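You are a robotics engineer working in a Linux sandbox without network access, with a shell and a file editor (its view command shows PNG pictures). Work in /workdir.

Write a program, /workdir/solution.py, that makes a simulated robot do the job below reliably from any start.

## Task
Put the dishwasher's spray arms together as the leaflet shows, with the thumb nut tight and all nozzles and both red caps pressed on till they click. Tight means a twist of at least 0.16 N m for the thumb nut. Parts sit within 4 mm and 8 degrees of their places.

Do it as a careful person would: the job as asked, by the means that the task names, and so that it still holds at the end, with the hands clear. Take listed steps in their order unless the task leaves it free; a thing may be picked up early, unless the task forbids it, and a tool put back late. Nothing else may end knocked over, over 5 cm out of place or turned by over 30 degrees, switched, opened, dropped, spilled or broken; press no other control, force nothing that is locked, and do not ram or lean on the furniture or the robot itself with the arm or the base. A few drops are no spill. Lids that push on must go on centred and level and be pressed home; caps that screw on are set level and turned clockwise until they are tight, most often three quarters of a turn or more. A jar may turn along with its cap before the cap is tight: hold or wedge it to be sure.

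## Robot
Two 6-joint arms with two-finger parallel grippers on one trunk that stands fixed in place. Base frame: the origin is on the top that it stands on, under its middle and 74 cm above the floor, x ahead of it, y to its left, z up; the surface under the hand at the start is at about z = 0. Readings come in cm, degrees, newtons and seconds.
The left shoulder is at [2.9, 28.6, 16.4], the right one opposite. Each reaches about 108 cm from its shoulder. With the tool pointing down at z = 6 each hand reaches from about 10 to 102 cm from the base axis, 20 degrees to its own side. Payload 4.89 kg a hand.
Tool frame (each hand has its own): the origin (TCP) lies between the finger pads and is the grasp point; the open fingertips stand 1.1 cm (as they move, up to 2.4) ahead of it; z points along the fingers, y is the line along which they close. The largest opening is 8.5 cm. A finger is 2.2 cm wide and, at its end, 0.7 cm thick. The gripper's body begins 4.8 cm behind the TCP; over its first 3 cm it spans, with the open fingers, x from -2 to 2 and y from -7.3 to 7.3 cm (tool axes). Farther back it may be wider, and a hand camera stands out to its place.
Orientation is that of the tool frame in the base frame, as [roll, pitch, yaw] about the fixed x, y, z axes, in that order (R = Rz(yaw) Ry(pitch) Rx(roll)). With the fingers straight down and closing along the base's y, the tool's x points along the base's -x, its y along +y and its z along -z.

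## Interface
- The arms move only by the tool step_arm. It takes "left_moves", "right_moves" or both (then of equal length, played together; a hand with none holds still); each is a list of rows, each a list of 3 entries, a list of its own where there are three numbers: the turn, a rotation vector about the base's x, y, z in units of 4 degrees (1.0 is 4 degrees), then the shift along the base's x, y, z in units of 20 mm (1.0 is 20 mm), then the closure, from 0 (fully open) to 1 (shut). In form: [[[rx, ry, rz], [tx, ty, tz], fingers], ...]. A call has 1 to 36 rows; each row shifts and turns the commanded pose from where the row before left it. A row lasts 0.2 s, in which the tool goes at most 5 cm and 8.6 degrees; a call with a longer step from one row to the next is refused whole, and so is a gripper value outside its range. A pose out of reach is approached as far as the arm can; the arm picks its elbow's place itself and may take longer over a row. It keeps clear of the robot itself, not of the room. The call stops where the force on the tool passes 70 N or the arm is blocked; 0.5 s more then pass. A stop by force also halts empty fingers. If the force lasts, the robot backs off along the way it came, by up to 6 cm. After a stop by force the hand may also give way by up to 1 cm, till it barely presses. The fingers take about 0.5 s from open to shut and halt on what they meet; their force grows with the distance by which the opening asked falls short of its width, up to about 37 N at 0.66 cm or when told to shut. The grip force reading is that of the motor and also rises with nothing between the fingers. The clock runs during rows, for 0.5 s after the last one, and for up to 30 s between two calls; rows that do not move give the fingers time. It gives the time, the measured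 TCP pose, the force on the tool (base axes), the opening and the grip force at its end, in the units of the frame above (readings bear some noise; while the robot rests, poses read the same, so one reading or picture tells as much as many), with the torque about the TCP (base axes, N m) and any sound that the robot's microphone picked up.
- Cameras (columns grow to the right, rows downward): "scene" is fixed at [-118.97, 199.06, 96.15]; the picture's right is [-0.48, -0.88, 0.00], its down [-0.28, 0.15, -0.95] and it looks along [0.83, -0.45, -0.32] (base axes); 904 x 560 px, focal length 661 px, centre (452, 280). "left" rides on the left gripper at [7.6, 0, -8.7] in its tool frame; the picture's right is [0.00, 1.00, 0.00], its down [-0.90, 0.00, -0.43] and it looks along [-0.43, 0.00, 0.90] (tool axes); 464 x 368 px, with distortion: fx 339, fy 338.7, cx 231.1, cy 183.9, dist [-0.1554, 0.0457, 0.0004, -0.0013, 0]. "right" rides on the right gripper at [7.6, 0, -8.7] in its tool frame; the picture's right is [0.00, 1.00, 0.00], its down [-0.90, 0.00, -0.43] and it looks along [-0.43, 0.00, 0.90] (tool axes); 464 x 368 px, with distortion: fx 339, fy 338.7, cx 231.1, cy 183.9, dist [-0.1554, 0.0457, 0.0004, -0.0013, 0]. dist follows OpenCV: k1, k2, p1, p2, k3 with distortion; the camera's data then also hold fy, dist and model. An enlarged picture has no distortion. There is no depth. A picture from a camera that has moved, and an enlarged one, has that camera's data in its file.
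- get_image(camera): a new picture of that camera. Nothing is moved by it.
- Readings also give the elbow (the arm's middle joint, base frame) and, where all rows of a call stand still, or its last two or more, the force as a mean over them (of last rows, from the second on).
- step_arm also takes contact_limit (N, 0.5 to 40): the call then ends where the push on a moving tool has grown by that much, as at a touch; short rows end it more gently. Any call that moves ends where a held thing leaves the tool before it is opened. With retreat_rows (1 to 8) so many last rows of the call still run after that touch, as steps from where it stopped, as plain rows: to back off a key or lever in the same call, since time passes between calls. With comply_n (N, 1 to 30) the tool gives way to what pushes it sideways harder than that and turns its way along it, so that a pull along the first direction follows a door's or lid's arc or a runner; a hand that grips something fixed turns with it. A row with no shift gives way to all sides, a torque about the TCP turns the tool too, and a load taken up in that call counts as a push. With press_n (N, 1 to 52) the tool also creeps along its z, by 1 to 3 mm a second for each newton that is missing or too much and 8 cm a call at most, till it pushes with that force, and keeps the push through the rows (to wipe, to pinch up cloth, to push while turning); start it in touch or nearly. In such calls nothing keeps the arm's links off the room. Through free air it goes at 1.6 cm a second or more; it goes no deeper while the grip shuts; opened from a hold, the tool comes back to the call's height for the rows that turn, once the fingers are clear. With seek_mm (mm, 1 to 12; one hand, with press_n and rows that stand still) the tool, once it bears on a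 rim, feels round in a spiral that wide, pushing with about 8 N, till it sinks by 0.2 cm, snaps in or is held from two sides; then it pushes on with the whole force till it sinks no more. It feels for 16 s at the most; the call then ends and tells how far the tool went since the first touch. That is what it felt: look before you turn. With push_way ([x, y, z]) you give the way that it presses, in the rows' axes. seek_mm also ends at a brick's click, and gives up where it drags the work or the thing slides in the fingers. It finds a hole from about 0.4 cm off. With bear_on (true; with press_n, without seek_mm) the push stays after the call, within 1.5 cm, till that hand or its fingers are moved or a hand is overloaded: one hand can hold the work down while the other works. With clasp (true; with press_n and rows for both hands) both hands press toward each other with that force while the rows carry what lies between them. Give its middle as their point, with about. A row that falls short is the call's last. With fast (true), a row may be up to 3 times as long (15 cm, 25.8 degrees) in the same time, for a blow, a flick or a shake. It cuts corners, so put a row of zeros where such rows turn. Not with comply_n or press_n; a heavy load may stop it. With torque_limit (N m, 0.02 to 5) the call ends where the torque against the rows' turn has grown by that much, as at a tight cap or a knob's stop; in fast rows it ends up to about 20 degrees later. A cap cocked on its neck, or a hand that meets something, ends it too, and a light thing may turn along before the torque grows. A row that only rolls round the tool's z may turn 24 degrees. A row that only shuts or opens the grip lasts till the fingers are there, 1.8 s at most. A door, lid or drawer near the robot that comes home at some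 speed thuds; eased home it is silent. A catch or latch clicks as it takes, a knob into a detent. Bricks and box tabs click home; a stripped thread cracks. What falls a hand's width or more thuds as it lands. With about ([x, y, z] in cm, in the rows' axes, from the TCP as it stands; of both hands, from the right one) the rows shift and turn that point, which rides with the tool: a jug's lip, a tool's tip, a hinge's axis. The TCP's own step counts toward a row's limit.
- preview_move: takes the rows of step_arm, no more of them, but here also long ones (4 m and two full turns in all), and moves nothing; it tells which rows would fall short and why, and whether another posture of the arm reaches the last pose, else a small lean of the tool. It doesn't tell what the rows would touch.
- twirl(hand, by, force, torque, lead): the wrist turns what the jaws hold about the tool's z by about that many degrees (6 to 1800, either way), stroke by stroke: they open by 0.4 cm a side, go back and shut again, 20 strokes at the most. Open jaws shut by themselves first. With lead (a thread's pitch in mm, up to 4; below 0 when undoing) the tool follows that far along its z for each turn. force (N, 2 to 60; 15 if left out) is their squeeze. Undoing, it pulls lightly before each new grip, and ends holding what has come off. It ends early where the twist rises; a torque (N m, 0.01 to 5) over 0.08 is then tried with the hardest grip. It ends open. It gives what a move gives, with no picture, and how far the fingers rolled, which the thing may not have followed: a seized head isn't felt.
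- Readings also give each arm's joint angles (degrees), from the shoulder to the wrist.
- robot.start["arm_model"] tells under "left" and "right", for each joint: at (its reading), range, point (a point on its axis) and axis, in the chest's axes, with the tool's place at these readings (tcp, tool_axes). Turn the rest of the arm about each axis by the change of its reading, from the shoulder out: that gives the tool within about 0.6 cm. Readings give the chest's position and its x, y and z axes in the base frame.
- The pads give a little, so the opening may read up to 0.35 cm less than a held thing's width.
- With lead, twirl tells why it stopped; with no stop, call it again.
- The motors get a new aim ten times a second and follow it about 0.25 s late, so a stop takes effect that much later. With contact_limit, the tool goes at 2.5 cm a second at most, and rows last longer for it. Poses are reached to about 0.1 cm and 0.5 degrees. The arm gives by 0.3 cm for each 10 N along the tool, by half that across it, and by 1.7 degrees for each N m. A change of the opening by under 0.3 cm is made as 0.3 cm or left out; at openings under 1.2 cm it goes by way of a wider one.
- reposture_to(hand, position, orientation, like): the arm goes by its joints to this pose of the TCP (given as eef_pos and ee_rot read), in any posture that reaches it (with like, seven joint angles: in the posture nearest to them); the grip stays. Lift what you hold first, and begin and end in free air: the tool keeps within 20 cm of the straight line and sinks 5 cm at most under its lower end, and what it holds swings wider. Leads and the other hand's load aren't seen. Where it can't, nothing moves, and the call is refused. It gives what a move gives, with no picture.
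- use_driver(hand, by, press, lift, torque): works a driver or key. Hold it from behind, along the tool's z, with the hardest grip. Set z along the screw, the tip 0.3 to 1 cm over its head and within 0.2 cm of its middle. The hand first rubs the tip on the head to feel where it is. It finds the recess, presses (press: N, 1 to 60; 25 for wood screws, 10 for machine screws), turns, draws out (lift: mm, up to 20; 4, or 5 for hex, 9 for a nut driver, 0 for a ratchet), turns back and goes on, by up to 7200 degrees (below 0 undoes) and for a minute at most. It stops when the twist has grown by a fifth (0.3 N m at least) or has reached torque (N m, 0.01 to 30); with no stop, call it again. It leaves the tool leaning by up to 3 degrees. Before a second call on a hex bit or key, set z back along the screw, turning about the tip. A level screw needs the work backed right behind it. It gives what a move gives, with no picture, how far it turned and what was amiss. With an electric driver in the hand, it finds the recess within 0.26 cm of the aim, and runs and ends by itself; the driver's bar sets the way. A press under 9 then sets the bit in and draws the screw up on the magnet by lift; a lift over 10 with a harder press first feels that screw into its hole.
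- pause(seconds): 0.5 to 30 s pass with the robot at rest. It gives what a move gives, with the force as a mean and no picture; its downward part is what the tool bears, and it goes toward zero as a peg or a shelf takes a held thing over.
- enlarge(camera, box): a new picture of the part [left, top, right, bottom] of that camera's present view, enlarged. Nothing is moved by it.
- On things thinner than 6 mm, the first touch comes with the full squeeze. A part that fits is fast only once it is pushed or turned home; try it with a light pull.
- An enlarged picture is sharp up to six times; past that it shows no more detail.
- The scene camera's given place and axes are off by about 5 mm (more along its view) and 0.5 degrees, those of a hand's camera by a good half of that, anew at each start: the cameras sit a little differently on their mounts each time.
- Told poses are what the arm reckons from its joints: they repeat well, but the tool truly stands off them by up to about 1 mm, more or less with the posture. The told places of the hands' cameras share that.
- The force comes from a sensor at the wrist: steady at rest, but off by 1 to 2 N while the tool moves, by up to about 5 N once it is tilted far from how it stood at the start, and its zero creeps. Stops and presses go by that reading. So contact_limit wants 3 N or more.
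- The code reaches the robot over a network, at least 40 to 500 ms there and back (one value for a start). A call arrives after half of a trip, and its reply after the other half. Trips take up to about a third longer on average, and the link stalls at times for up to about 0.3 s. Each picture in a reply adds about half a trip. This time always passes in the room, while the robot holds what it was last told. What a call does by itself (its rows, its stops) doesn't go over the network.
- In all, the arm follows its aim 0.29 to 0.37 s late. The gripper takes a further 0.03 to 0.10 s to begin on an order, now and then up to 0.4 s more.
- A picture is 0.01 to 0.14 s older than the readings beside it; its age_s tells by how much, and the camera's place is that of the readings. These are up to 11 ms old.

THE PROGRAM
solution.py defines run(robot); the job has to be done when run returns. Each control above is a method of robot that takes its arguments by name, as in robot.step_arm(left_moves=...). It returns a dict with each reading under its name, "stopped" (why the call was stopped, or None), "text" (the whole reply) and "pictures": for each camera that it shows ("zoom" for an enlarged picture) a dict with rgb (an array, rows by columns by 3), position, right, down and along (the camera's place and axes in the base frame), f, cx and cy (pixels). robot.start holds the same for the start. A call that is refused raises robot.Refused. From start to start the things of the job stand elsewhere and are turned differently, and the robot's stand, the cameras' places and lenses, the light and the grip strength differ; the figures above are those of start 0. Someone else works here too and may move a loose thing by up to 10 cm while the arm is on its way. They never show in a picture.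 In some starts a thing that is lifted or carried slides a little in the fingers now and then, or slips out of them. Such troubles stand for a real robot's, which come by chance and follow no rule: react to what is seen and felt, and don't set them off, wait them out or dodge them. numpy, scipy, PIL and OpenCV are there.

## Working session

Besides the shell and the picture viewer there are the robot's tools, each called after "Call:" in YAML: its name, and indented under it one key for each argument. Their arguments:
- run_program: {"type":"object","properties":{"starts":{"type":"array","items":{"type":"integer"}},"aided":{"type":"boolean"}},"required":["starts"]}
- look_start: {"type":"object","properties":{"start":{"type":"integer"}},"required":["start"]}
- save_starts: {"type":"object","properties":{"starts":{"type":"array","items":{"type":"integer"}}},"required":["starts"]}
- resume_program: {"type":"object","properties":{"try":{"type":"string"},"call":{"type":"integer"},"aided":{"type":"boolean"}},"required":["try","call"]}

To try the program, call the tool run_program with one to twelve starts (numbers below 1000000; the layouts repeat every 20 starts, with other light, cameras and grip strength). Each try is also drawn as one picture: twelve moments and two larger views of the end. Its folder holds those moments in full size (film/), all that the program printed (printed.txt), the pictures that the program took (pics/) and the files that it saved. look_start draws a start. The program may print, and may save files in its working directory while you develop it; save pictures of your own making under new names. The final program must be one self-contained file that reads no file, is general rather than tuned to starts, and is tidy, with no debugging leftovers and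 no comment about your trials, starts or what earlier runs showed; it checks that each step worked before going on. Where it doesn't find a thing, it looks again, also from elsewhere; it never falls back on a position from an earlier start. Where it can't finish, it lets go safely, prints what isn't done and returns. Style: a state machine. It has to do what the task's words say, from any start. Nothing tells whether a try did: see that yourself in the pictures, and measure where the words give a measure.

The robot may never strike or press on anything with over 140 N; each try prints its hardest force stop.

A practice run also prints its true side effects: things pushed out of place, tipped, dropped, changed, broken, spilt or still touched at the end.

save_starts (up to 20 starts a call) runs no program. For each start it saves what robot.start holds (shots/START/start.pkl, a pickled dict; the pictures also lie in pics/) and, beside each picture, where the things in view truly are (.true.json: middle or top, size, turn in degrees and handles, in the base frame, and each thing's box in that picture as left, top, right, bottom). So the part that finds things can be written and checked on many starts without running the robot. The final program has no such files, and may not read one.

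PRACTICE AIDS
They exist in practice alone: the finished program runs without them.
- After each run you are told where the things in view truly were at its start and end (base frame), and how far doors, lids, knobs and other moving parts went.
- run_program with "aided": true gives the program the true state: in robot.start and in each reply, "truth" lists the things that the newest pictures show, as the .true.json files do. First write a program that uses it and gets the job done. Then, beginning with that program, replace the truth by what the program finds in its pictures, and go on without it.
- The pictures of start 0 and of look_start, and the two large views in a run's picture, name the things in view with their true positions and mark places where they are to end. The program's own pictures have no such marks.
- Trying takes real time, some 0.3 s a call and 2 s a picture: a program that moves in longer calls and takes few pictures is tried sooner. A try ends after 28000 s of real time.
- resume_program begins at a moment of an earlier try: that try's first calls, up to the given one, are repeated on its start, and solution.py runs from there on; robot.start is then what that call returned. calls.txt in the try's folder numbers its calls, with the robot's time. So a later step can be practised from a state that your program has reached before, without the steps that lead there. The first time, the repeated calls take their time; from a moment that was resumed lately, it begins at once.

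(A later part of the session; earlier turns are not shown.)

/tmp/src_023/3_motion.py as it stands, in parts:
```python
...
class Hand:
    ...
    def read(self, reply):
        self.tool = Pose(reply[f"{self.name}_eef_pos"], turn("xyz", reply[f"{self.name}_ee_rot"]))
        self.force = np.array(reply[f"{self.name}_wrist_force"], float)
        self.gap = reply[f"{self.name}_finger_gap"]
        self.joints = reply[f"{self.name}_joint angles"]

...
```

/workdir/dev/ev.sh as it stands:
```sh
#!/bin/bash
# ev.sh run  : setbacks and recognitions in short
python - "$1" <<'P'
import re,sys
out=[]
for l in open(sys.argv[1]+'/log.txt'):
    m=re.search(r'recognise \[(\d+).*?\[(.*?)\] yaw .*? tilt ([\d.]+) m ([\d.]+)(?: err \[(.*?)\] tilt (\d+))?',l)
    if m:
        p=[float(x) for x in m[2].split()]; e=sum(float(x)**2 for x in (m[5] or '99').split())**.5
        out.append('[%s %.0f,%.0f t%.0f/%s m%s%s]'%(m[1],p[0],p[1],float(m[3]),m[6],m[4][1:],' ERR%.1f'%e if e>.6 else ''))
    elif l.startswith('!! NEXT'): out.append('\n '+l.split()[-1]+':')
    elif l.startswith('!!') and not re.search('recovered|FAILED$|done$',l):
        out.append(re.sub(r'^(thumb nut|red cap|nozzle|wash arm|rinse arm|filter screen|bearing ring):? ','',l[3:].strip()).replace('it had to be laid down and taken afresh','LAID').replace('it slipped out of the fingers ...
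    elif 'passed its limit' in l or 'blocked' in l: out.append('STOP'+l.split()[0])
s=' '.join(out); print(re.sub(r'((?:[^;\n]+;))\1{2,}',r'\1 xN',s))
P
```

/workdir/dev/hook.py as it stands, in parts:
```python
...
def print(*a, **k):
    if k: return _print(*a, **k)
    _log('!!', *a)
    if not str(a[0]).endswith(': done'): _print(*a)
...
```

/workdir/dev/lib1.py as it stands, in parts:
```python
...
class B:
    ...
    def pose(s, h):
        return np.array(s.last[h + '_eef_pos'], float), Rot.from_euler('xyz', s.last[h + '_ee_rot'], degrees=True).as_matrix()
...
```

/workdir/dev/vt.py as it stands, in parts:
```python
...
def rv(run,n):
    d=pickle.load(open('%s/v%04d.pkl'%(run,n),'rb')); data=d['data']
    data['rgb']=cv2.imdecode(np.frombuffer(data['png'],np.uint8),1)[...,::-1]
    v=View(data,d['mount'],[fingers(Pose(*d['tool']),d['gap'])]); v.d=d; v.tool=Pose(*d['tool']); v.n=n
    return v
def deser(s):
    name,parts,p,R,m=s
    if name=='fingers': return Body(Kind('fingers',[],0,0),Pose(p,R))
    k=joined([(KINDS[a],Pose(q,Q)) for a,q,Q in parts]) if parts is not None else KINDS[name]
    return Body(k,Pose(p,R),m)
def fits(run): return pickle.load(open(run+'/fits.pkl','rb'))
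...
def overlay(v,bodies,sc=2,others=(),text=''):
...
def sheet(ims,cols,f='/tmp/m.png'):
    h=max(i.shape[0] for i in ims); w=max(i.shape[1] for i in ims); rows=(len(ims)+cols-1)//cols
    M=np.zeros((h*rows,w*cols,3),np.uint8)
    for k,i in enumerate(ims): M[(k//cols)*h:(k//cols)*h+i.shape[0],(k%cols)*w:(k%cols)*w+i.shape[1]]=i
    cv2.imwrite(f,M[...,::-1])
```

Call:
run_program:
  starts: [8,9,10,11,12,13,14,15,16,17,18,19]

```text
start 8: the program ran to its end; ended at 953 s after 530 calls; force stops 0; side effects: none; picture: runs/023_start8/film.png
truly, at the start (base frame, cm): spindle foot middle [26.8, -12.8, 4.6], turned -155.0 degrees; filter screen middle [45.7, 36.0, 1.1], turned -94.0 degrees; wash arm middle [37.9, 24.6, 1.7], turned -4.0 degrees; rinse arm middle [37.5, -31.5, 1.7], turned -90.0 degrees; thumb nut middle [47.5, -43.0, 1.2], turned 0.0 degrees; rinse nozzle middle [39.4, -39.0, 1.3], turned 0.0 degrees; rinse nozzle middle [39.4, -46.5, 1.3], turned 0.0 degrees; wash arm leaflet middle [64.5, -5.0, 13.3], turned -90.0 degrees; right wash arm tray middle [37.5, -39.5, 0.7], turned -90.0 degrees; left wash arm tray middle [38.4, 32.0, 0.7], turned -94.0 degrees
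truly, at the end (base frame, cm): spindle foot middle [26.8, -12.9, 4.6], turned -154.0 degrees; filter screen middle [26.8, -13.0, 1.9], turned -93.0 degrees; wash arm middle [26.8, -13.0, 5.3], turned -179.0 degrees; rinse arm middle [26.7, -12.9, 7.1], turned -178.0 degrees; rinse nozzle middle [27.1, -21.6, 8.4], turned -43.0 degrees; rinse nozzle middle [27.2, -25.4, 8.4], turned -44.0 degrees; flushing cap middle [39.0, -12.7, 6.5], turned -49.0 degrees; flushing cap middle [14.6, -13.3, 6.5], turned 131.0 degrees; right wash arm tray middle [37.5, -39.5, 0.7], turned -90.0 degrees; left wash arm tray middle [38.4, 32.0, 0.7], turned -94.0 degrees; red staff t-shirt middle [18.8, -68.7, 4.4], its own corners (two of the hem, then the upper outer ends) [[17.9, -59.3, 0.5], [20.7, -69.7, 0.2], [5.8, -60.6, 1.2], [24.7, -61.7, 0.1]], the middle of its top edge [15.5, -79.8, 0.5], 12% lying open
wash arm: it is not where it was
wash arm: it had to be laid down and taken afresh
nozzle: it sat askew
nozzle: it needed another push
The spray arms are together.

start 9: the program ran to its end; ended at 841 s after 451 calls; force stops 0; side effects: none; picture: runs/023_start9/film.png
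truly, at the start (base frame, cm): spindle foot middle [26.9, 2.1, 4.6], turned 11.0 degrees; filter screen middle [46.7, 39.0, 1.1], turned -86.0 degrees; wash arm middle [40.6, 26.5, 1.7], turned 4.0 degrees; rinse arm middle [37.5, -31.5, 1.7], turned -90.0 degrees; thumb nut middle [47.5, -43.0, 1.2], turned 0.0 degrees; rinse nozzle middle [39.4, -39.0, 1.3], turned 0.0 degrees; rinse nozzle middle [39.4, -46.5, 1.3], turned 0.0 degrees; wash arm leaflet middle [62.9, -3.6, 13.3], turned -89.0 degrees; left wash arm tray middle [40.0, 34.0, 0.7], turned -86.0 degrees; right wash arm tray middle [37.5, -39.5, 0.7], turned -90.0 degrees
truly, at the end (base frame, cm): spindle foot middle [26.9, 2.0, 4.6], turned 11.0 degrees; filter screen middle [26.9, 1.9, 1.9], turned -87.0 degrees; bearing ring middle [27.0, 2.0, 3.5], turned -101.0 degrees; wash arm middle [26.8, 2.0, 5.3], turned -179.0 degrees; rinse arm middle [26.8, 1.9, 7.1], turned -177.0 degrees; rinse nozzle middle [27.5, -10.7, 8.4], turned -42.0 degrees; rinse nozzle middle [27.3, -6.9, 8.4], turned -42.0 degrees; flushing cap middle [14.6, 1.9, 6.5], turned 139.0 degrees; flushing cap middle [39.0, 2.1, 6.5], turned -40.0 degrees; right wash arm tray middle [37.5, -39.5, 0.7], turned -90.0 degrees; left wash arm tray middle [40.0, 34.0, 0.7], turned -86.0 degrees; red staff t-shirt middle [18.8, -68.7, 4.4], its own corners (two of the hem, then the upper outer ends) [[17.9, -59.3, 0.5], [20.7, -69.7, 0.2], [5.8, -60.6, 1.2], [24.7, -61.7, 0.1]], the middle of its top edge [15.5, -79.8, 0.5], 12% lying open
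The spray arms are together.

start 10: the program ran to its end; ended at 804 s after 462 calls; force stops 0; side effects: none; picture: runs/023_start10/film.png
truly, at the start (base frame, cm): spindle foot middle [30.0, -2.0, 4.6], turned -31.0 degrees; filter screen middle [49.7, 37.5, 1.1], turned -90.0 degrees; bearing ring middle [38.7, 39.9, 0.9], turned -90.0 degrees; wash arm middle [42.8, 25.4, 1.7], turned 0.0 degrees; rinse arm middle [37.5, -31.5, 1.7], turned -90.0 degrees; thumb nut middle [47.5, -43.0, 1.2], turned 0.0 degrees; flushing cap middle [31.7, 40.4, 1.1], turned 0.0 degrees; flushing cap middle [31.7, 33.4, 1.1], turned 0.0 degrees; wash arm leaflet middle [64.5, -5.0, 13.3], turned -90.0 degrees; left wash arm tray middle [42.7, 32.9, 0.7], turned -90.0 degrees; right wash arm tray middle [37.5, -39.5, 0.7], turned -90.0 degrees
truly, at the end (base frame, cm): spindle foot middle [30.0, -2.1, 4.6], turned -36.0 degrees; filter screen middle [30.0, -2.2, 1.9], turned -94.0 degrees; bearing ring middle [30.0, -2.1, 3.5], turned -95.0 degrees; wash arm middle [29.9, -2.2, 5.3], turned -180.0 degrees; rinse arm middle [29.9, -2.1, 7.1], turned -178.0 degrees; rinse nozzle middle [30.4, -14.7, 8.4], turned -42.0 degrees; rinse nozzle middle [30.2, -10.9, 8.4], turned -42.0 degrees; flushing cap middle [17.7, -2.2, 6.5], turned 1.0 degrees; flushing cap middle [42.1, -2.1, 6.5], turned -180.0 degrees; right wash arm tray middle [37.5, -39.5, 0.7], turned -90.0 degrees; left wash arm tray middle [42.7, 32.9, 0.7], turned -90.0 degrees; red staff t-shirt middle [18.8, -68.7, 4.4], its own corners (two of the hem, then the upper outer ends) [[17.9, -59.3, 0.5], [20.7, -69.7, 0.2], [5.8, -60.6, 1.2], [24.7, -61.7, 0.1]], the middle of its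 top edge [15.5, -79.8, 0.5], 12% lying open
The spray arms are together.

start 11: the program ran to its end; ended at 824 s after 494 calls; force stops 0; side effects: none; picture: runs/023_start11/film.png
truly, at the start (base frame, cm): spindle foot middle [36.3, -13.3, 4.6], turned -104.0 degrees; filter screen middle [49.5, 32.6, 1.1], turned -90.0 degrees; bearing ring middle [38.5, 35.1, 0.9], turned -90.0 degrees; wash arm middle [42.6, 20.6, 1.7], turned 0.0 degrees; rinse arm middle [37.5, -36.5, 1.7], turned -90.0 degrees; thumb nut middle [47.5, -48.0, 1.2], turned 0.0 degrees; rinse nozzle middle [33.2, -44.0, 1.3], turned 0.0 degrees; rinse nozzle middle [33.2, -51.5, 1.3], turned 0.0 degrees; rinse nozzle middle [39.4, -44.0, 1.3], turned 0.0 degrees; rinse nozzle middle [39.4, -51.5, 1.3], turned 0.0 degrees; flushing cap middle [31.5, 28.5, 1.1], turned 0.0 degrees; right wash arm tray middle [37.5, -44.5, 0.7], turned -90.0 degrees; wash arm leaflet middle [64.5, -10.0, 13.3], turned -90.0 degrees
truly, at the end (base frame, cm): spindle foot middle [36.3, -13.4, 4.6], turned -104.0 degrees; filter screen middle [36.2, -13.4, 1.9], turned -90.0 degrees; bearing ring middle [36.3, -13.4, 3.5], turned -94.0 degrees; wash arm middle [36.2, -13.4, 5.3], turned 180.0 degrees; rinse arm middle [36.2, -13.4, 7.1], turned -178.0 degrees; rinse nozzle middle [36.6, -26.0, 8.4], turned -43.0 degrees; rinse nozzle middle [36.5, -22.2, 8.4], turned -43.0 degrees; flushing cap middle [24.0, -13.3, 6.5], turned 0.0 degrees; flushing cap middle [48.4, -13.5, 6.5], turned 180.0 degrees; right wash arm tray middle [37.5, -44.5, 0.7], turned -90.0 degrees; left wash arm tray middle [42.5, 28.1, 0.7], turned -90.0 degrees; red staff t-shirt middle [18.8, -73.7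, 4.4], its own corners (two of the hem, then the upper outer ends) [[17.9, -64.3, 0.5], [20.7, -74.7, 0.2], [5.8, -65.6, 1.2], [24.7, -66.7, 0.1]], the middle of its top edge [15.5, -84.8, 0.5], 12% lying open; wash arm leaflet middle [64.5, -10.0, 13.3], turned -90.0 degrees
nozzle: it needed another push
The spray arms are together.

start 12: the program ran to its end; ended at 936 s after 501 calls; force stops 0; side effects: none; picture: runs/023_start12/film.png
truly, at the start (base frame, cm): spindle foot middle [37.3, -12.3, 4.6], turned 63.0 degrees; filter screen middle [46.3, 31.5, 1.1], turned -88.0 degrees; bearing ring middle [35.2, 33.7, 0.9], turned -88.0 degrees; wash arm middle [39.7, 19.3, 1.7], turned 2.0 degrees; rinse arm middle [37.5, -36.5, 1.7], turned -90.0 degrees; red staff t-shirt middle [18.8, -73.7, 4.4], its own corners (two of the hem, then the upper outer ends) [[17.9, -64.3, 0.5], [20.7, -74.7, 0.2], [5.8, -65.6, 1.2], [24.7, -66.7, 0.1]], the middle of its top edge [15.5, -84.8, 0.5], 12% lying open; wash arm leaflet middle [64.5, -10.0, 13.3], turned -90.0 degrees; left wash arm tray middle [39.4, 26.8, 0.7], turned -88.0 degrees
truly, at the end (base frame, cm): spindle foot middle [37.3, -12.4, 4.6], turned 63.0 degrees; filter screen middle [37.4, -12.3, 1.9], turned -89.0 degrees; bearing ring middle [37.4, -12.4, 3.5], turned -96.0 degrees; wash arm middle [37.3, -12.4, 5.3], turned 179.0 degrees; rinse arm middle [37.2, -12.3, 7.1], turned -178.0 degrees; rinse nozzle middle [37.7, -24.9, 8.4], turned -43.0 degrees; rinse nozzle middle [37.6, -21.1, 8.4], turned -43.0 degrees; flushing cap middle [25.1, -12.3, 6.5], turned 136.0 degrees; flushing cap middle [49.5, -12.5, 6.5], turned -178.0 degrees; right wash arm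 tray middle [37.5, -44.5, 0.7], turned -90.0 degrees; left wash arm tray middle [39.4, 26.8, 0.7], turned -88.0 degrees; red staff t-shirt middle [18.8, -73.7, 4.4], its own corners (two of the hem, then the upper outer ends) [[17.9, -64.3, 0.5], [20.7, -74.7, 0.2], [5.8, -65.6, 1.2], [24.7, -66.7, 0.1]], the middle of its top edge [15.5, -84.8, 0.5], 12% lying open; wash arm leaflet middle [64.5, -10.0, 13.3], turned -90.0 degrees
nozzle: it sat askew
nozzle: it needed another push
The spray arms are together.

start 13: the program ran to its end; ended at 1011 s after 511 calls; force stops 0; side effects: none; picture: runs/023_start13/film.png
truly, at the start (base frame, cm): filter screen middle [44.5, 33.8, 1.1], turned -83.0 degrees; bearing ring middle [33.3, 34.9, 0.9], turned -83.0 degrees; wash arm middle [38.9, 21.0, 1.7], turned 7.0 degrees; rinse arm middle [32.5, -36.5, 1.7], turned -90.0 degrees; flushing cap middle [26.2, 34.6, 1.1], turned 7.0 degrees; wash arm leaflet middle [59.5, -10.0, 13.3], turned -90.0 degrees; red staff t-shirt middle [13.8, -73.7, 4.4], its own corners (two of the hem, then the upper outer ends) [[12.9, -64.3, 0.5], [15.7, -74.7, 0.2], [0.8, -65.6, 1.2], [19.7, -66.7, 0.1]], the middle of its top edge [10.5, -84.8, 0.5], 12% lying open
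truly, at the end (base frame, cm): spindle foot middle [31.5, -13.5, 4.6], turned -49.0 degrees; filter screen middle [31.6, -13.6, 1.9], turned -83.0 degrees; bearing ring middle [31.6, -13.5, 3.5], turned -91.0 degrees; wash arm middle [31.5, -13.5, 5.3], turned 179.0 degrees; rinse arm middle [31.5, -13.5, 7.1], turned -178.0 degrees; rinse nozzle middle [31.9, -26.1, 8.4], turned -44.0 degrees; rinse nozzle middle [31.8, -22.3, 8.4], turned -43.0 degrees; flushing cap middle [19.3, -13.3, 6.5], turned 141.0 degrees; flushing cap middle [43.7, -13.7, 6.5], turned -174.0 degrees; right wash arm tray middle [32.5, -44.5, 0.7], turned -90.0 degrees; left wash arm tray middle [38.1, 28.5, 0.7], turned -83.0 degrees; wash arm leaflet middle [59.5, -10.0, 13.3], turned -90.0 degrees; red staff t-shirt middle [13.8, -73.7, 4.4], its own corners (two of the hem, then the upper outer ends) [[12.9, -64.3, 0.5], [15.7, -74.7, 0.2], [0.8, -65.6, 1.2], [19.7, -66.7, 0.1]], the middle of its top edge [10.5, -84.8, 0.5], 12% lying open
nozzle: it is not where it was
nozzle: it needed another push
The spray arms are together.

start 14: the program ran to its end; ended at 899 s after 466 calls; force stops 0; side effects: none; picture: runs/023_start14/film.png
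truly, at the start (base frame, cm): spindle foot middle [37.2, -0.3, 4.6], turned 65.0 degrees; filter screen middle [44.2, 39.0, 1.1], turned -83.0 degrees; wash arm middle [38.6, 26.3, 1.7], turned 7.0 degrees; rinse arm middle [37.5, -31.5, 1.7], turned -90.0 degrees; thumb nut middle [47.5, -43.0, 1.2], turned 0.0 degrees; rinse nozzle middle [39.4, -39.0, 1.3], turned 0.0 degrees; rinse nozzle middle [39.4, -46.5, 1.3], turned 0.0 degrees; wash arm leaflet middle [64.5, -5.0, 13.3], turned -90.0 degrees; right wash arm tray middle [37.5, -39.5, 0.7], turned -90.0 degrees; left wash arm tray middle [37.7, 33.8, 0.7], turned -83.0 degrees
truly, at the end (base frame, cm): spindle foot middle [36.9, -0.4, 4.6], turned 60.0 degrees; filter screen middle [36.9, -0.4, 1.9], turned -89.0 degrees; bearing ring middle [36.9, -0.4, 3.5], turned -102.0 degrees; wash arm middle [36.8, -0.4, 5.3], turned -180.0 degrees; rinse arm middle [36.8, -0.4, 7.1], turned -178.0 degrees; rinse nozzle middle [37.3, -13.0, 8.4], turned -43.0 degrees; rinse nozzle middle [37.2, -9.2, 8.4], turned -43.0 degrees; flushing cap middle [24.6, -0.4, 6.5], turned 142.0 degrees; flushing cap middle [49.0, -0.4, 6.5], turned -37.0 degrees; right wash arm tray middle [37.5, -39.5, 0.7], turned -90.0 degrees; left wash arm tray middle [37.7, 33.8, 0.7], turned -83.0 degrees; red staff t-shirt middle [18.8, -68.7, 4.4], its own corners (two of the hem, then the upper outer ends) [[17.9, -59.3, 0.5], [20.7, -69.7, 0.2], [5.8, -60.6, 1.2], [24.7, -61.7, 0.1]], the middle of its top edge [15.5, -79.8, 0.5], 12% lying open
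The spray arms are together.

start 15: the program ran to its end; ended at 801 s after 468 calls; force stops 0; side effects: none; picture: runs/023_start15/film.png
truly, at the start (base frame, cm): spindle foot middle [32.6, 0.9, 4.6], turned -19.0 degrees; filter screen middle [46.1, 36.0, 1.1], turned -94.0 degrees; bearing ring middle [35.3, 39.3, 0.9], turned -94.0 degrees; wash arm middle [38.2, 24.6, 1.7], turned -4.0 degrees; rinse arm middle [37.5, -31.5, 1.7], turned -90.0 degrees; thumb nut middle [47.5, -43.0, 1.2], turned 0.0 degrees; flushing cap middle [28.4, 40.3, 1.1], turned -4.0 degrees; flushing cap middle [27.9, 33.4, 1.1], turned -4.0 degrees; wash arm leaflet middle [64.5, -5.0, 13.3], turned -90.0 degrees; right wash arm tray middle [37.5, -39.5, 0.7], turned -90.0 degrees; left wash arm tray middle [38.8, 32.0, 0.7], turned -94.0 degrees
truly, at the end (base frame, cm): spindle foot middle [32.5, 0.8, 4.6], turned -19.0 degrees; filter screen middle [32.5, 0.7, 1.9], turned -94.0 degrees; bearing ring middle [32.6, 0.8, 3.5], turned -100.0 degrees; wash arm middle [32.5, 0.8, 5.3], turned -179.0 degrees; rinse arm middle [32.4, 0.8, 7.1], turned -176.0 degrees; rinse nozzle middle [33.3, -11.8, 8.4], turned -41.0 degrees; rinse nozzle middle [33.0, -8.0, 8.4], turned -41.0 degrees; flushing cap middle [44.7, 1.0, 6.5], turned -49.0 degrees; flushing cap middle [20.3, 0.6, 6.5], turned 131.0 degrees; right wash arm tray middle [37.5, -39.5, 0.7], turned -90.0 degrees; left wash arm tray middle [38.8, 32.0, 0.7], turned -94.0 degrees; red staff t-shirt middle [18.8, -68.7, 4.4], its own corners (two of the hem, then the upper outer ends) [[17.9, -59.3, 0.5], [20.7, -69.7, 0.2], [5.8, -60.6, 1.2], [24.7, -61.7, 0.1]], the middle of its top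 edge [15.5, -79.8, 0.5], 12% lying open
The spray arms are together.

start 16: the program ran to its end; ended at 518 s after 242 calls; force stops 0; side effects: none; picture: runs/023_start16/film.png
truly, at the start (base frame, cm): spindle foot middle [28.7, 5.0, 4.6], turned 88.0 degrees; filter screen middle [44.1, 34.1, 1.1], turned -90.0 degrees; bearing ring middle [33.1, 36.7, 0.9], turned -90.0 degrees; wash arm middle [37.0, 22.2, 1.7], turned 0.0 degrees; rinse arm middle [37.5, -31.5, 1.7], turned -90.0 degrees; thumb nut middle [47.5, -43.0, 1.2], turned 0.0 degrees; rinse nozzle middle [27.0, -39.0, 1.3], turned 0.0 degrees; rinse nozzle middle [33.2, -39.0, 1.3], turned 0.0 degrees; rinse nozzle middle [39.4, -46.5, 1.3], turned 0.0 degrees; flushing cap middle [26.1, 37.2, 1.1], turned 0.0 degrees; flushing cap middle [26.1, 30.2, 1.1], turned 0.0 degrees; wash arm leaflet middle [64.5, -5.0, 13.3], turned -90.0 degrees; right wash arm tray middle [37.5, -39.5, 0.7], turned -90.0 degrees; left wash arm tray middle [37.1, 29.7, 0.7], turned -90.0 degrees
truly, at the end (base frame, cm): spindle foot middle [28.7, 5.0, 4.6], turned 88.0 degrees; filter screen middle [28.7, 4.9, 1.9], turned -90.0 degrees; bearing ring middle [28.7, 5.0, 3.5], turned -90.0 degrees; wash arm middle [28.7, 5.0, 5.3], turned 0.0 degrees; rinse arm middle [37.6, -29.4, 2.0], turned -102.0 degrees; thumb nut middle [47.5, -43.0, 1.2], turned 0.0 degrees; rinse nozzle middle [27.0, -39.0, 1.3], turned 0.0 degrees; rinse nozzle middle [27.0, -46.5, 1.3], turned 0.0 degrees; rinse nozzle middle [33.2, -39.0, 1.3], turned 0.0 degrees; rinse nozzle middle [33.2, -46.5, 1.3], turned 0.0 degrees; rinse nozzle middle [39.4, -39.0, 1.3], turned 0.0 degrees; rinse nozzle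 middle [39.4, -46.5, 1.3], turned 0.0 degrees; flushing cap middle [26.1, 37.2, 1.1], turned 0.0 degrees; flushing cap middle [26.1, 30.2, 1.1], turned 0.0 degrees; right wash arm tray middle [37.5, -39.5, 0.7], turned -90.0 degrees; left wash arm tray middle [37.1, 29.7, 0.7], turned -90.0 degrees
rinse arm: it slipped out of the fingers
rinse arm: it had to be laid down and taken afresh
rinse arm: the fingers met something
rinse arm: the fingers met something
rinse arm: it is not where it was
rinse arm: the fingers did not close on it
rinse arm: the fingers met something
rinse arm: it slipped out of the fingers
rinse arm: the fingers did not close on it
rinse arm: the fingers did not close on it
rinse arm: the fingers did not close on it
Not done: rinse arm, thumb nut, red cap, red cap, nozzle, nozzle, nozzle, nozzle, nozzle, nozzle

start 17: the program ran to its end; ended at 960 s after 482 calls; force stops 0; side effects: none; picture: runs/023_start17/film.png
truly, at the start (base frame, cm): spindle foot middle [40.0, -3.6, 4.6], turned -127.0 degrees; filter screen middle [47.2, 36.7, 1.1], turned -90.0 degrees; bearing ring middle [36.2, 39.2, 0.9], turned -90.0 degrees; wash arm middle [40.3, 24.7, 1.7], turned 0.0 degrees; rinse arm middle [37.5, -31.5, 1.7], turned -90.0 degrees; thumb nut middle [47.5, -43.0, 1.2], turned 0.0 degrees; flushing cap middle [29.2, 39.6, 1.1], turned 0.0 degrees; wash arm leaflet middle [64.5, -5.0, 13.3], turned -90.0 degrees; right wash arm tray middle [37.5, -39.5, 0.7], turned -90.0 degrees; left wash arm tray middle [40.2, 32.2, 0.7], turned -90.0 degrees
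truly, at the end (base frame, cm): spindle foot middle [40.0, -3.6, 4.6], turned -128.0 degrees; filter screen middle [40.0, -3.6, 1.9], turned -90.0 degrees; bearing ring middle [40.0, -3.6, 3.5], turned -100.0 degrees; wash arm middle [39.9, -3.6, 5.3], turned 179.0 degrees; rinse arm middle [39.9, -3.7, 7.1], turned -178.0 degrees; rinse nozzle middle [40.3, -16.3, 8.4], turned -43.0 degrees; rinse nozzle middle [40.2, -12.5, 8.4], turned -43.0 degrees; flushing cap middle [27.7, -3.5, 6.5], turned 134.0 degrees; flushing cap middle [52.1, -3.8, 6.5], turned 179.0 degrees; right wash arm tray middle [37.5, -39.5, 0.7], turned -90.0 degrees; left wash arm tray middle [40.2, 32.2, 0.7], turned -90.0 degrees; red staff t-shirt middle [18.8, -68.7, 4.4], its own corners (two of the hem, then the upper outer ends) [[17.9, -59.3, 0.5], [20.7, -69.7, 0.2], [5.8, -60.6, 1.2], [24.7, -61.7, 0.1]], the middle of its top edge [15.5, -79.8, 0.5], 12% lying open
nozzle: it is not where it was
The spray arms are together.

start 18: the program ran to its end; ended at 968 s after 508 calls; force stops 0; side effects: none; picture: runs/023_start18/film.png
truly, at the start (base frame, cm): filter screen middle [39.7, 43.1, 1.1], turned -81.0 degrees; wash arm middle [34.6, 30.2, 1.7], turned 9.0 degrees; rinse arm middle [32.5, -26.5, 1.7], turned -90.0 degrees; thumb nut middle [42.5, -38.0, 1.2], turned 0.0 degrees; wash arm leaflet middle [59.5, 0.0, 13.3], turned -90.0 degrees; left wash arm tray middle [33.4, 37.6, 0.7], turned -81.0 degrees; right wash arm tray middle [32.5, -34.5, 0.7], turned -90.0 degrees
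truly, at the end (base frame, cm): spindle foot middle [31.4, 9.8, 4.6], turned 55.0 degrees; filter screen middle [31.4, 9.8, 1.9], turned -82.0 degrees; bearing ring middle [31.4, 9.7, 3.5], turned -87.0 degrees; wash arm middle [31.3, 9.8, 5.3], turned 180.0 degrees; rinse arm middle [31.3, 9.7, 7.1], turned -178.0 degrees; rinse nozzle middle [31.7, -2.9, 8.4], turned -43.0 degrees; rinse nozzle middle [31.6, 0.9, 8.4], turned -42.0 degrees; flushing cap middle [19.1, 9.9, 6.5], turned 144.0 degrees; flushing cap middle [43.5, 9.7, 6.5], turned -35.0 degrees; left wash arm tray middle [33.4, 37.6, 0.7], turned -81.0 degrees; right wash arm tray middle [32.5, -34.5, 0.7], turned -90.0 degrees; red staff t-shirt middle [13.8, -63.7, 4.4], its own corners (two of the hem, then the upper outer ends) [[12.9, -54.3, 0.5], [15.7, -64.7, 0.2], [0.8, -55.6, 1.2], [19.7, -56.7, 0.1]], the middle of its top edge [10.5, -74.8, 0.5], 12% lying open
nozzle: it needed another push
The spray arms are together.

start 19: the program ran to its end; ended at 970 s after 468 calls; force stops 0; side effects: none; picture: runs/023_start19/film.png
truly, at the start (base frame, cm): filter screen middle [40.6, 36.0, 1.1], turned -97.0 degrees; wash arm middle [32.1, 24.9, 1.7], turned -7.0 degrees; rinse arm middle [32.5, -31.5, 1.7], turned -90.0 degrees; wash arm leaflet middle [59.5, -5.0, 13.3], turned -90.0 degrees; left wash arm tray middle [33.1, 32.4, 0.7], turned -97.0 degrees; red staff t-shirt middle [13.8, -68.7, 4.4], its own corners (two of the hem, then the upper outer ends) [[12.9, -59.3, 0.5], [15.7, -69.7, 0.2], [0.8, -60.6, 1.2], [19.7, -61.7, 0.1]], the middle of its top edge [10.5, -79.8, 0.5], 12% lying open
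truly, at the end (base frame, cm): spindle foot middle [20.9, 1.6, 4.6], turned 170.0 degrees; filter screen middle [20.9, 1.5, 1.9], turned -96.0 degrees; bearing ring middle [21.0, 1.5, 3.5], turned -103.0 degrees; wash arm middle [20.9, 1.5, 5.3], turned -179.0 degrees; rinse arm middle [20.8, 1.5, 7.1], turned -179.0 degrees; rinse nozzle middle [21.0, -7.3, 8.4], turned -44.0 degrees; rinse nozzle middle [21.1, -11.1, 8.4], turned -44.0 degrees; flushing cap middle [33.1, 1.6, 6.5], turned -53.0 degrees; flushing cap middle [8.7, 1.4, 6.5], turned 128.0 degrees; right wash arm tray middle [32.5, -39.5, 0.7], turned -90.0 degrees; left wash arm tray middle [33.1, 32.4, 0.7], turned -97.0 degrees; red staff t-shirt middle [13.8, -68.7, 4.4], its own corners (two of the hem, then the upper outer ends) [[12.9, -59.3, 0.5], [15.7, -69.7, 0.2], [0.8, -60.6, 1.2], [19.7, -61.7, 0.1]], the middle of its top edge [10.5, -79.8, 0.5], 12% lying open
The spray arms are together.
```

```bash
cd /workdir && dev/ev.sh runs/023_start16; dev/ev.sh runs/023_start8; n=$(grep -n '== PICK rinse' runs/023_start16/log.txt | head -1 | cut -d: -f1); tail -n +$n runs/023_start16/log.txt | cut -c1-210 | head -120
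```

```text
slip; [84 38,-34 t89/None m.37 ERR99.0] LAID; [104 37,-30 t102/None m.38 ERR99.0] met something; [120 38,-30 t93/None m.35 ERR99.0] met something; [134 38,-30 t96/None m.34 ERR99.0] it is not where it was; [146 37,-29 t102/None m.39 ERR99.0] did not close on it; [164 38,-30 t104/None m.40 ERR99.0] met something; [180 38,-30 t144/None m.51 ERR99.0] slip; [195 37,-30 t102/None m.38 ERR99.0] did not close on it; [211 37,-30 t94/None m.34 ERR99.0] did not close on it; [229 37,-29 t99/None m.33 ERR99.0] did not close on it; Not done: rinse arm, thumb nut, red cap, red cap, nozzle, nozzle, nozzle, nozzle, nozzle, nozzle;
it is not where it was; [64 38,28 t0/None m.58 ERR99.0] LAID; [84 38,25 t0/None m.60 ERR99.0] it sat askew; it needed another push; The spray arms are together.;
== PICK rinse arm right call 71 t 130.2 cpu 13
  #72 134.6  l [38.03 41.95 23.95] [-0.3  0.1 -0.1] F[-0.6 -0.3 -0.3] g5.01  
  #74 137.7  r [ 37.3  -31.5    7.35] [ 0.5  0.  -0. ] F[-0.2  0.3  0. ] g4.73  
    fit [75] rinse arm [ 37.46 -31.53   0.38] yaw 0.3 tilt 0.0 moved [ 0.05  0.04 -0.02] m 0.70 
  #76 139.8  r [ 37.4  -31.55   6.53] [ 0.5  0.  -0. ] F[0.2 1.  0.2] g4.73  
  #77 142.4  r [ 37.43 -31.57   3.32] [ 0.5 -0.1 -0. ] F[-0.5  0.9 -0.5] g4.73 {'contact_limit': 8} 
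  #78 143.7  r [ 37.41 -31.57   3.31] [ 0.4 -0.1 -0. ] F[-0.8  0.8  0.2] g3.19  
  #79 145.8  r [ 37.39 -31.53  13.39] [ 0.4 -0.1 -0. ] F[ 0.1  0.6 -0.5] g0.00  ['stopped in row 6 (right hand): the held thing left the tool; the commanded pose is now the measured one']
!! rinse arm: it slipped out of the fingers
== LET_GO rinse arm right call 79 t 145.8 cpu 13
  #80 147.3  r [ 37.39 -31.53  13.4 ] [ 0.4  0.  -0. ] F[ 0.2  0.6 -0.7] g4.31  
== FIND_PART rinse arm right call 80 t 147.3 cpu 13
  #81 150.3  r [ 40.5  -31.65  32.84] [ 0.2 25.7  0.1] F[0.9 0.3 1.2] g8.48  
    strays 82 rinse arm [([36.8, -33.4, 3.2], np.float64(0.28)), ([61.4, -14.0, 5.2], np.float64(0.25)), ([19.3, -55.2, 3.2], np.float64(0.23))] TRUE []
  #83 159.2  r [ 34.09 -36.92  27.93] [51.6  7.9  0.1] F[ 0.  -0.2  0.5] g8.48  
  #85 163.2  r [ 33.28 -30.69  27.88] [-38.6   8.1  -0.1] F[ 0.5  0.4 -0.2] g8.48  
    recognise [84, 86] rinse arm [ 37.6  -33.86   1.87] yaw 3.1 tilt 89.3 m 0.37 
  #87 169.7  r [ 38.01 -41.98  23.98] [ 0.2  0.  -0.1] F[0.1 0.8 0.2] g8.48  
== PICK rinse arm right call 87 t 169.7 cpu 22
  #89 172.5  r [ 37.53 -34.2    8.03] [ 3.1 -2.7  0.2] F[-0.4  0.5  0.2] g4.68  
    fit [90] rinse arm [ 37.72 -35.21   1.85] yaw 3.6 tilt 89.3 moved [-0.04 -0.02 -0.01] m 0.36 
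  #91 174.6  r [ 37.59 -34.36   7.19] [ 3.6 -2.7  0.2] F[-0.3  0.5 -0.4] g4.68  
  #92 177.3  r [ 37.64 -34.37   3.97] [ 3.6 -2.7  0.1] F[-0.1  0.2  0.4] g4.68 {'contact_limit': 8} 
  #93 179.4  r [ 37.63 -34.35   3.96] [ 3.6 -2.5 -0.1] F[-1.   0.6  0.8] g1.60  
  #94 181.8  r [ 37.57 -34.34  13.98] [ 3.6 -2.6 -0.1] F[ 0.1  0.2 -3.1] g1.60  
== LAY_DOWN rinse arm right call 94 t 181.8 cpu 23
  #96 188.7  r [ 37.4  -29.05   6.48] [-179.8    0.1   44.8] F[-1.   0.5  1.9] g1.60  
  #97 191.5  r [ 37.36 -29.13   3.55] [-179.9    0.    44.7] F[-0.5  0.5  1.7] g1.60 {'contact_limit': 4} ['stopped in row 10 (right hand): the force on the tool changed by as much as was asked; the commanded p
  #98 192.8  r [ 37.44 -29.02   3.73] [-179.9    0.1   44.8] F[-0.6  0.   2.2] g1.60  
  #99 194.0  r [ 37.44 -29.01   3.72] [-179.9    0.1   44.8] F[-1.   0.8  3.7] g2.77  
  #100 195.9  r [ 37.36 -26.3    6.53] [-179.9    0.1   44.8] F[-1.3 -0.4  3.7] g2.77  
!! rinse arm: it had to be laid down and taken afresh
== FIND_PART rinse arm right call 100 t 195.9 cpu 23
  #101 203.4  r [ 40.77 -31.55  32.88] [ 0.3 25.7  0.4] F[1.  0.5 0.9] g8.51  
    strays 102 rinse arm [([37.6, -30.5, 1.6], np.float64(0.5)), ([43.4, -47.9, 5.2], np.float64(0.18)), ([29.1, -50.8, 5.2], np.float64(0.19))] TRUE []
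  #103 212.7  r [ 34.61 -33.79  26.33] [45.   8.1  0.1] F[-0.3  0.1  0.6] g8.51  
  #105 216.7  r [ 34.51 -27.56  26.33] [-45.2   8.    0.3] F[ 0.5 -0.1 -0.2] g8.51  
    recognise [104, 106] rinse arm [ 36.97 -29.76   1.69] yaw 177.3 tilt 102.5 m 0.38 
  #107 223.7  r [ 38.12 -42.11  24.09] [0.  0.  0.2] F[-0.1  0.7  0.3] g8.51  
== PICK rinse arm right call 107 t 223.7 cpu 33
  #109 227.0  r [ 36.58 -29.41   7.85] [ -2.4 -12.6  -0.1] F[-0.2  0.8  0. ] g4.73  
    fit [110] rinse arm [ 38.56 -26.43   1.96] yaw 177.6 tilt 102.5 moved [ 0.17 -0.03 -0.01] m 0.52 
  #111 229.0  r [ 38.13 -27.24   7.85] [ -2.5 -12.6  -0.1] F[-1.2  0.3 -0.7] g4.73  
    fit [112] rinse arm [ 39.54 -26.05   1.96] yaw 177.1 tilt 102.5 moved [-0.09 -0.07  0.  ] m 0.29 
  #113 231.1  r [ 39.11 -26.87   7.87] [ -2.4 -12.6  -0.1] F[-0.9 -0.1 -1.1] g4.73  
    fit [114] rinse arm [ 39.63 -25.99   1.96] yaw 177.8 tilt 102.5 moved [ 0.09 -0.11 -0.  ] m 0.30 
  #115 233.2  r [ 39.28 -26.81   7.07] [ -2.4 -12.6  -0.1] F[-1.2 -0.1 -1.8] g4.73  
  #116 235.5  r [ 39.27 -26.85   5.42] [ -1.9 -12.5  -0.2] F[-0.7  0.  -0.2] g4.73 {'contact_limit': 8} ['stopped in row 7 (right hand): the force on the tool changed by as much as was asked; the commanded pose
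!! rinse arm: the fingers met something
== FIND_PART rinse arm right call 116 t 235.5 cpu 33
  #117 239.1  r [ 42.76 -27.34  32.94] [-0.3 25.4  0.1] F[0.8 0.7 1.4] g8.51  
    strays 118 rinse arm [([37.6, -30.5, 1.6], np.float64(0.48)), ([36.8, 2.2, 5.2], np.float64(0.35)), ([28.0, -51.1, 3.2], np.float64(0.19)), ([61.4, -7.3, 1.6], np.float64(0.17)), ([21.5, 4.7, 1.6], np.float
  #119 247.5  r [ 34.43 -33.64  26.34] [43.2  8.   0.2] F[0.2 0.1 0.6] g8.51  
  #121 251.5  r [ 34.45 -27.39  26.32] [-46.8   8.    0.2] F[ 0.2  0.4 -0.4] g8.51  
    recognise [120, 122] rinse arm [ 37.67 -30.1    1.84] yaw 2.4 tilt 93.2 m 0.35 
  #123 258.3  r [ 37.96 -42.07  24.05] [-0.3 -0.2  0.2] F[-0.1  0.4 -0.1] g8.51  
== PICK rinse arm right call 123 t 258.3 cpu 42
  #125 261.3  r [ 37.53 -29.73   8.5 ] [ 2.2 -2.2  0.2] F[-0.9  0.5  0. ] g4.73  
    fit [126] rinse arm [ 35.74 -26.75   1.91] yaw 1.7 tilt 93.2 moved [ 0.   -0.05  0.  ] m 0.30 
  #127 263.4  r [ 35.72 -27.69   8.49] [ 1.7 -2.3  0.1] F[0.9 0.1 0.3] g4.73  
    fit [128] rinse arm [ 35.88 -26.48   1.9 ] yaw 1.1 tilt 93.2 moved [ 0.05  0.   -0.01] m 0.40 
  #129 265.4  r [ 35.78 -27.32   7.68] [ 1.2 -2.2  0.1] F[-0.4  0.1 -0.2] g4.73  
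  #130 268.4  r [ 35.85 -27.39   4.95] [ 1.2 -2.3  0. ] F[-0.4  0.3  0.8] g4.73 {'contact_limit': 8} ['stopped in row 9 (right hand): the force on the tool changed by as much as was asked; the commanded pose no
!! rinse arm: the fingers met something
== FIND_PART rinse arm right call 130 t 268.4 cpu 43
  #131 271.7  r [ 39.06 -27.86  32.84] [-0.3 25.7 -0.1] F[0.4 1.1 2.1] g8.51  
    strays 132 rinse arm [([37.7, -30.4, 1.6], np.float64(0.45)), ([27.1, -51.4, 1.6], np.float64(0.19)), ([12.0, -6.1, 1.6], np.float64(0.18))] TRUE []
  #133 280.2  r [ 34.4  -33.5   26.25] [42.   8.1 -0.1] F[-0.1  0.2  0.4] g8.51  
  #135 284.2  r [ 34.55 -27.18  26.31] [-47.8   8.1   0.1] F[ 0.5  0.3 -0.8] g8.51  
    recognise [134, 136] rinse arm [ 37.63 -29.91   2.36] yaw 176.1 tilt 95.9 m 0.34 
  #137 291.1  r [ 37.98 -41.99  23.98] [-0.2  0.1  0.1] F[-1.1  0.6 -0.3] g8.51  
== PICK rinse arm right call 137 t 291.1 cpu 52
  #139 294.2  r [ 37.36 -30.29   8.61] [-4.  -5.6  0.1] F[0.1 0.2 0.4] g4.73  
    fit [140] rinse arm [ 38.54 -28.65   2.5 ] yaw 176.6 tilt 95.9 moved [-0.07 -0.01  0.01] m 0.29 
  #141 296.3  r [ 38.36 -27.8    8.52] [-3.5 -5.6 -0. ] F[-0.9  0.  -0.1] g4.73  
    fit [142] rinse arm [ 38.14 -26.14   2.49] yaw 177.2 tilt 95.9 moved [ 0.13  0.01 -0.01] m 0.20 
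!! rinse arm: it is not where it was
== FIND_PART rinse arm right call 142 t 296.3 cpu 53
  #143 300.4  r [ 40.83 -30.01  32.81] [-0.1 25.5  0.2] F[0.8 0.9 1.9] g8.51  
    strays 144 rinse arm [([37.7, -30.4, 3.2], np.float64(0.47)), ([47.3, -41.4, 5.2], np.float64(0.21)), ([29.4, -50.7, 5.2], np.float64(0.2)), ([51.0, -6.4, 5.2], np.float64(0.16))] TRUE []
  #145 309.1  r [ 34.47 -33.56  27.84] [43.3  8.2 -0. ] F[0.1 0.5 0.7] g8.51  
  #147 313.1  r [ 34.44 -27.3   27.87] [-46.5   7.9   0.3] F[-0.2  0.  -0.3] g8.51  
    recognise [146, 148] rinse arm [ 37.1  -28.76   3.81] yaw 179.4 tilt 102.0 m 0.39 
  #149 320.1  r [ 37.96 -42.03  24.  ] [-0.3 -0.1  0.1] F[-0.2  0.9  0.2] g8.51  
== PICK rinse arm right call 149 t 320.1 cpu 63
  #151 323.1  r [ 37.25 -28.42  10.45] [-0.4  3.6  0.2] F[-0.5  0.5  0.6] g4.73  
    fit [152] rinse arm [ 36.67 -26.7    4.06] yaw 179.7 tilt 102.0 moved [-0.01  0.04 -0.  ] m 0.39 
  #153 325.2  r [ 36.79 -27.58  10.49] [-0.4  3.6  0.2] F[-0.3  0.2  0. ] g4.73  
    fit [154] rinse arm [ 35.93 -26.48   4.06] yaw -179.5 tilt 102.0 moved [0.07 0.03 0.  ] m 0.49 
  #155 327.3  r [ 36.09 -27.27  10.49] [0.4 3.6 0.2] F[ 0.1 -0.1  0.3] g4.73  
    fit [156] rinse arm [ 35.86 -26.46   4.06] yaw -179.5 tilt 102.0 moved [-0.07 -0.06 -0.  ] m 0.47 
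  #157 329.3  r [ 35.95 -27.32   9.65] [0.4 3.2 0. ] F[-0.3 -0.1  0.3] g4.73  
  #158 331.9  r [ 36.   -27.32   6.5 ] [0.4 3.2 0. ] F[-0.3  0.6  1. ] g4.73 {'contact_limit': 8} 
  #159 333.3  r [ 36.   -27.31   6.5 ] [0.4 3.2 0. ] F[-0.3  0.7  0.8] g0.00  
  #160 334.8  r [ 36.01 -27.32   6.5 ] [ 0.4  3.3 -0.3] F[-0.6  0.5  0.8] g4.28  
!! rinse arm: the fingers did not close on it
== FIND_PART rinse arm right call 160 t 334.8 cpu 64
  #161 338.0  r [ 39.01 -27.84  32.78] [-0.  25.4 -0.1] F[0.8 0.2 1.4] g8.51  
    strays 162 rinse arm [([37.7, -30.6, 1.6], np.float64(0.5)), ([43.3, -46.1, 5.2], np.float64(0.17)), ([27.2, -51.5, 1.6], np.float64(0.21)), ([14.1, -8.2, 5.2], np.float64(0.17))] TRUE []
  #163 346.8  r [ 34.56 -33.81  26.23] [44.7  8.2 -0.2] F[-0.4  0.6  0.9] g8.51  
  #165 350.8  r [ 34.47 -27.64  26.22] [-45.2   7.9  -0.1] F[0.1 0.1 0.2] g8.51  
    recognise [164, 166] rinse arm [ 37.6  -29.75   1.92] yaw 0.2 tilt 103.7 m 0.40 
  #167 357.6  r [ 37.97 -42.09  23.96] [ 0.1  0.  -0.1] F[-0.4  0.6 -0.2] g8.51  
== PICK rinse arm right call 167 t 357.6 cpu 73
  #169 360.7  r [ 37.58 -29.37   8.12] [ 0.1 -0.6 -0.1] F[-0.2 -0.1  0.3] g4.73  
    fit [170] rinse arm [ 37.89 -26.46   2.21] yaw 0.1 tilt 103.7 moved [-0.05  0.02  0.  ] m 0.50 
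  #171 362.8  r [ 37.9  -27.33   8.08] [-0.  -0.6 -0.2] F[-1.2  0.3 -0.5] g4.73  
    fit [172] rinse arm [ 37.06 -26.34   2.2 ] yaw 0.1 tilt 103.7 moved [-0.03 -0.06 -0.01] m 0.43 
  #173 364.9  r [ 37.03 -27.17   8.08] [ 0.1 -0.6 -0.1] F[0.1 0.3 0.2] g4.73  
    fit [174] rinse arm [ 36.88 -26.33   2.2 ] yaw 0.2 tilt 103.7 moved [-0.17  0.01 -0.  ] m 0.45 
  #175 367.0  r [ 36.84 -27.18   7.3 ] [ 0.1 -0.6 -0.1] F[-0.2  0.2 -0.1] g4.73  
  #176 369.5  r [ 36.89 -27.18   5.05] [ 0.1 -0.6 -0.3] F[-0.3 -0.3  0.1] g4.73 {'contact_limit': 8} ['stopped in row 8 (right hand): the force on the tool changed by as much as was asked; the commanded pose no
!! rinse arm: the fingers met something
== FIND_PART rinse arm right call 176 t 369.5 cpu 74
  #177 372.8  r [ 40.   -27.64  32.84] [ 0.2 25.3  0.4] F[0.1 0.2 1.4] g8.51  
    strays 178 rinse arm [([37.7, -30.4, 1.6], np.float64(0.45)), ([51.7, -27.5, 1.6], np.float64(0.3)), ([36.3, 3.2, 1.6], np.float64(0.33)), ([28.1, -50.6, 1.6], np.float64(0.19))] TRUE []
  #179 381.4  r [ 34.51 -33.5   26.27] [43.8  7.8  0.3] F[0.3 0.6 0.5] g8.51  
  #181 385.4  r [ 34.49 -27.25  26.31] [-46.3   8.    0.6] F[-0.3  0.2 -0.9] g8.51  
    recognise [180, 182] rinse arm [ 37.66 -29.58   1.32] yaw -179.0 tilt 144.4 m 0.51 
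  #183 392.1  r [ 37.96 -41.97  24.  ] [ 0.  -0.1  0.4] F[ 0.   0.4 -0.1] g8.51  
```

View /workdir/runs/023_start16/film.png

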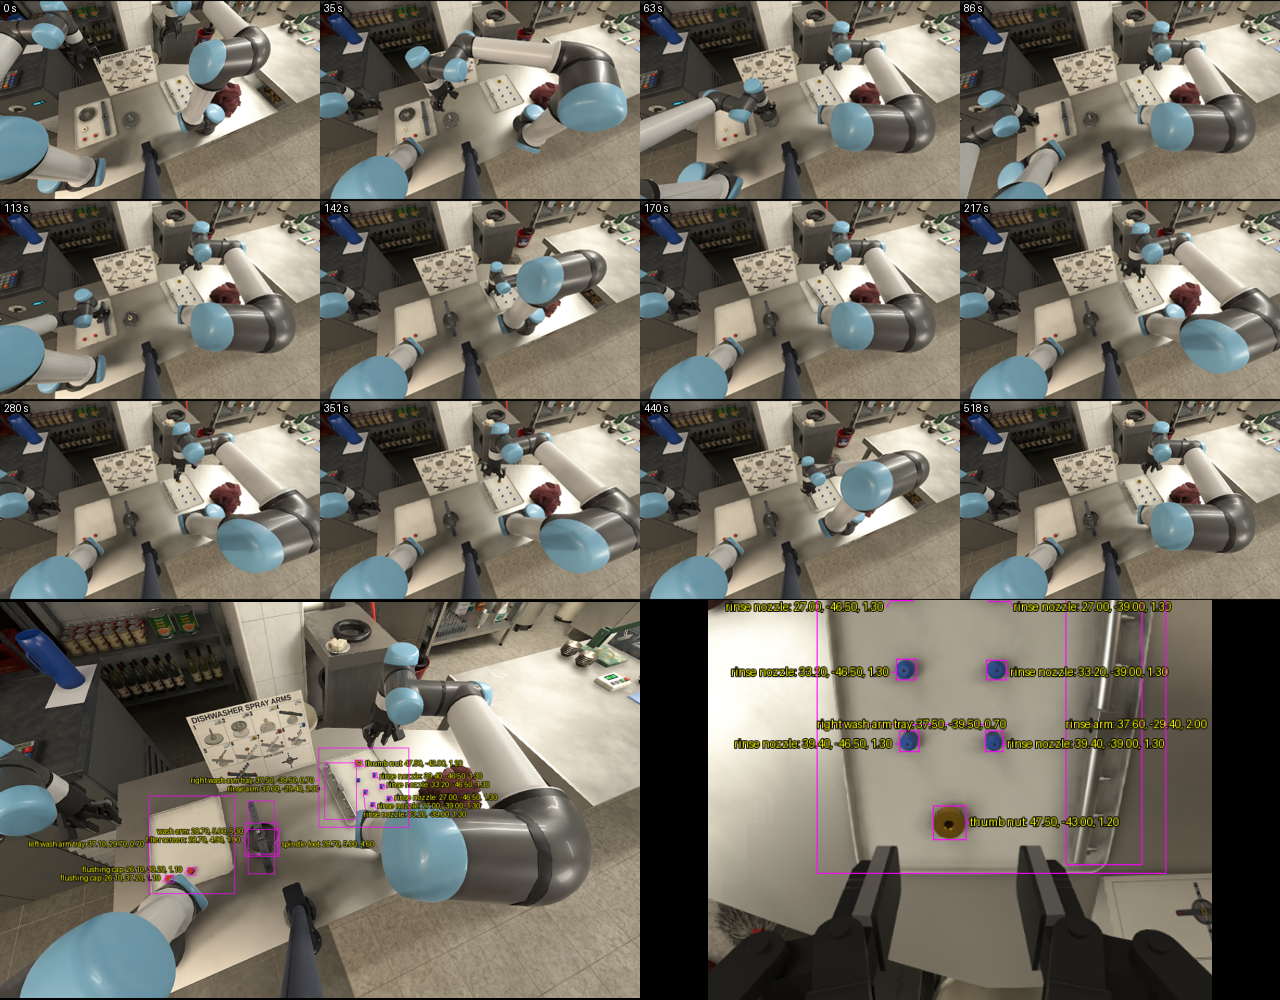

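```bash
cd /workdir && python - <<'E'
exec(open('/workdir/dev/vt.py').read())
run='runs/023_start16'; ims=[]
for f in fits(run):
    if f['views'][0] in (84,90,104,110,180):
        b=deser(f['after'])
        for n in f['views']:
            v=rv(run,n); ims.append(overlay(v,[b],1,text='%d t%.0f m%.2f'%(n,b.pose.tilt,b.match)))
print(len(ims))
sheet(ims[:9],3)
E
```

```text
8
```

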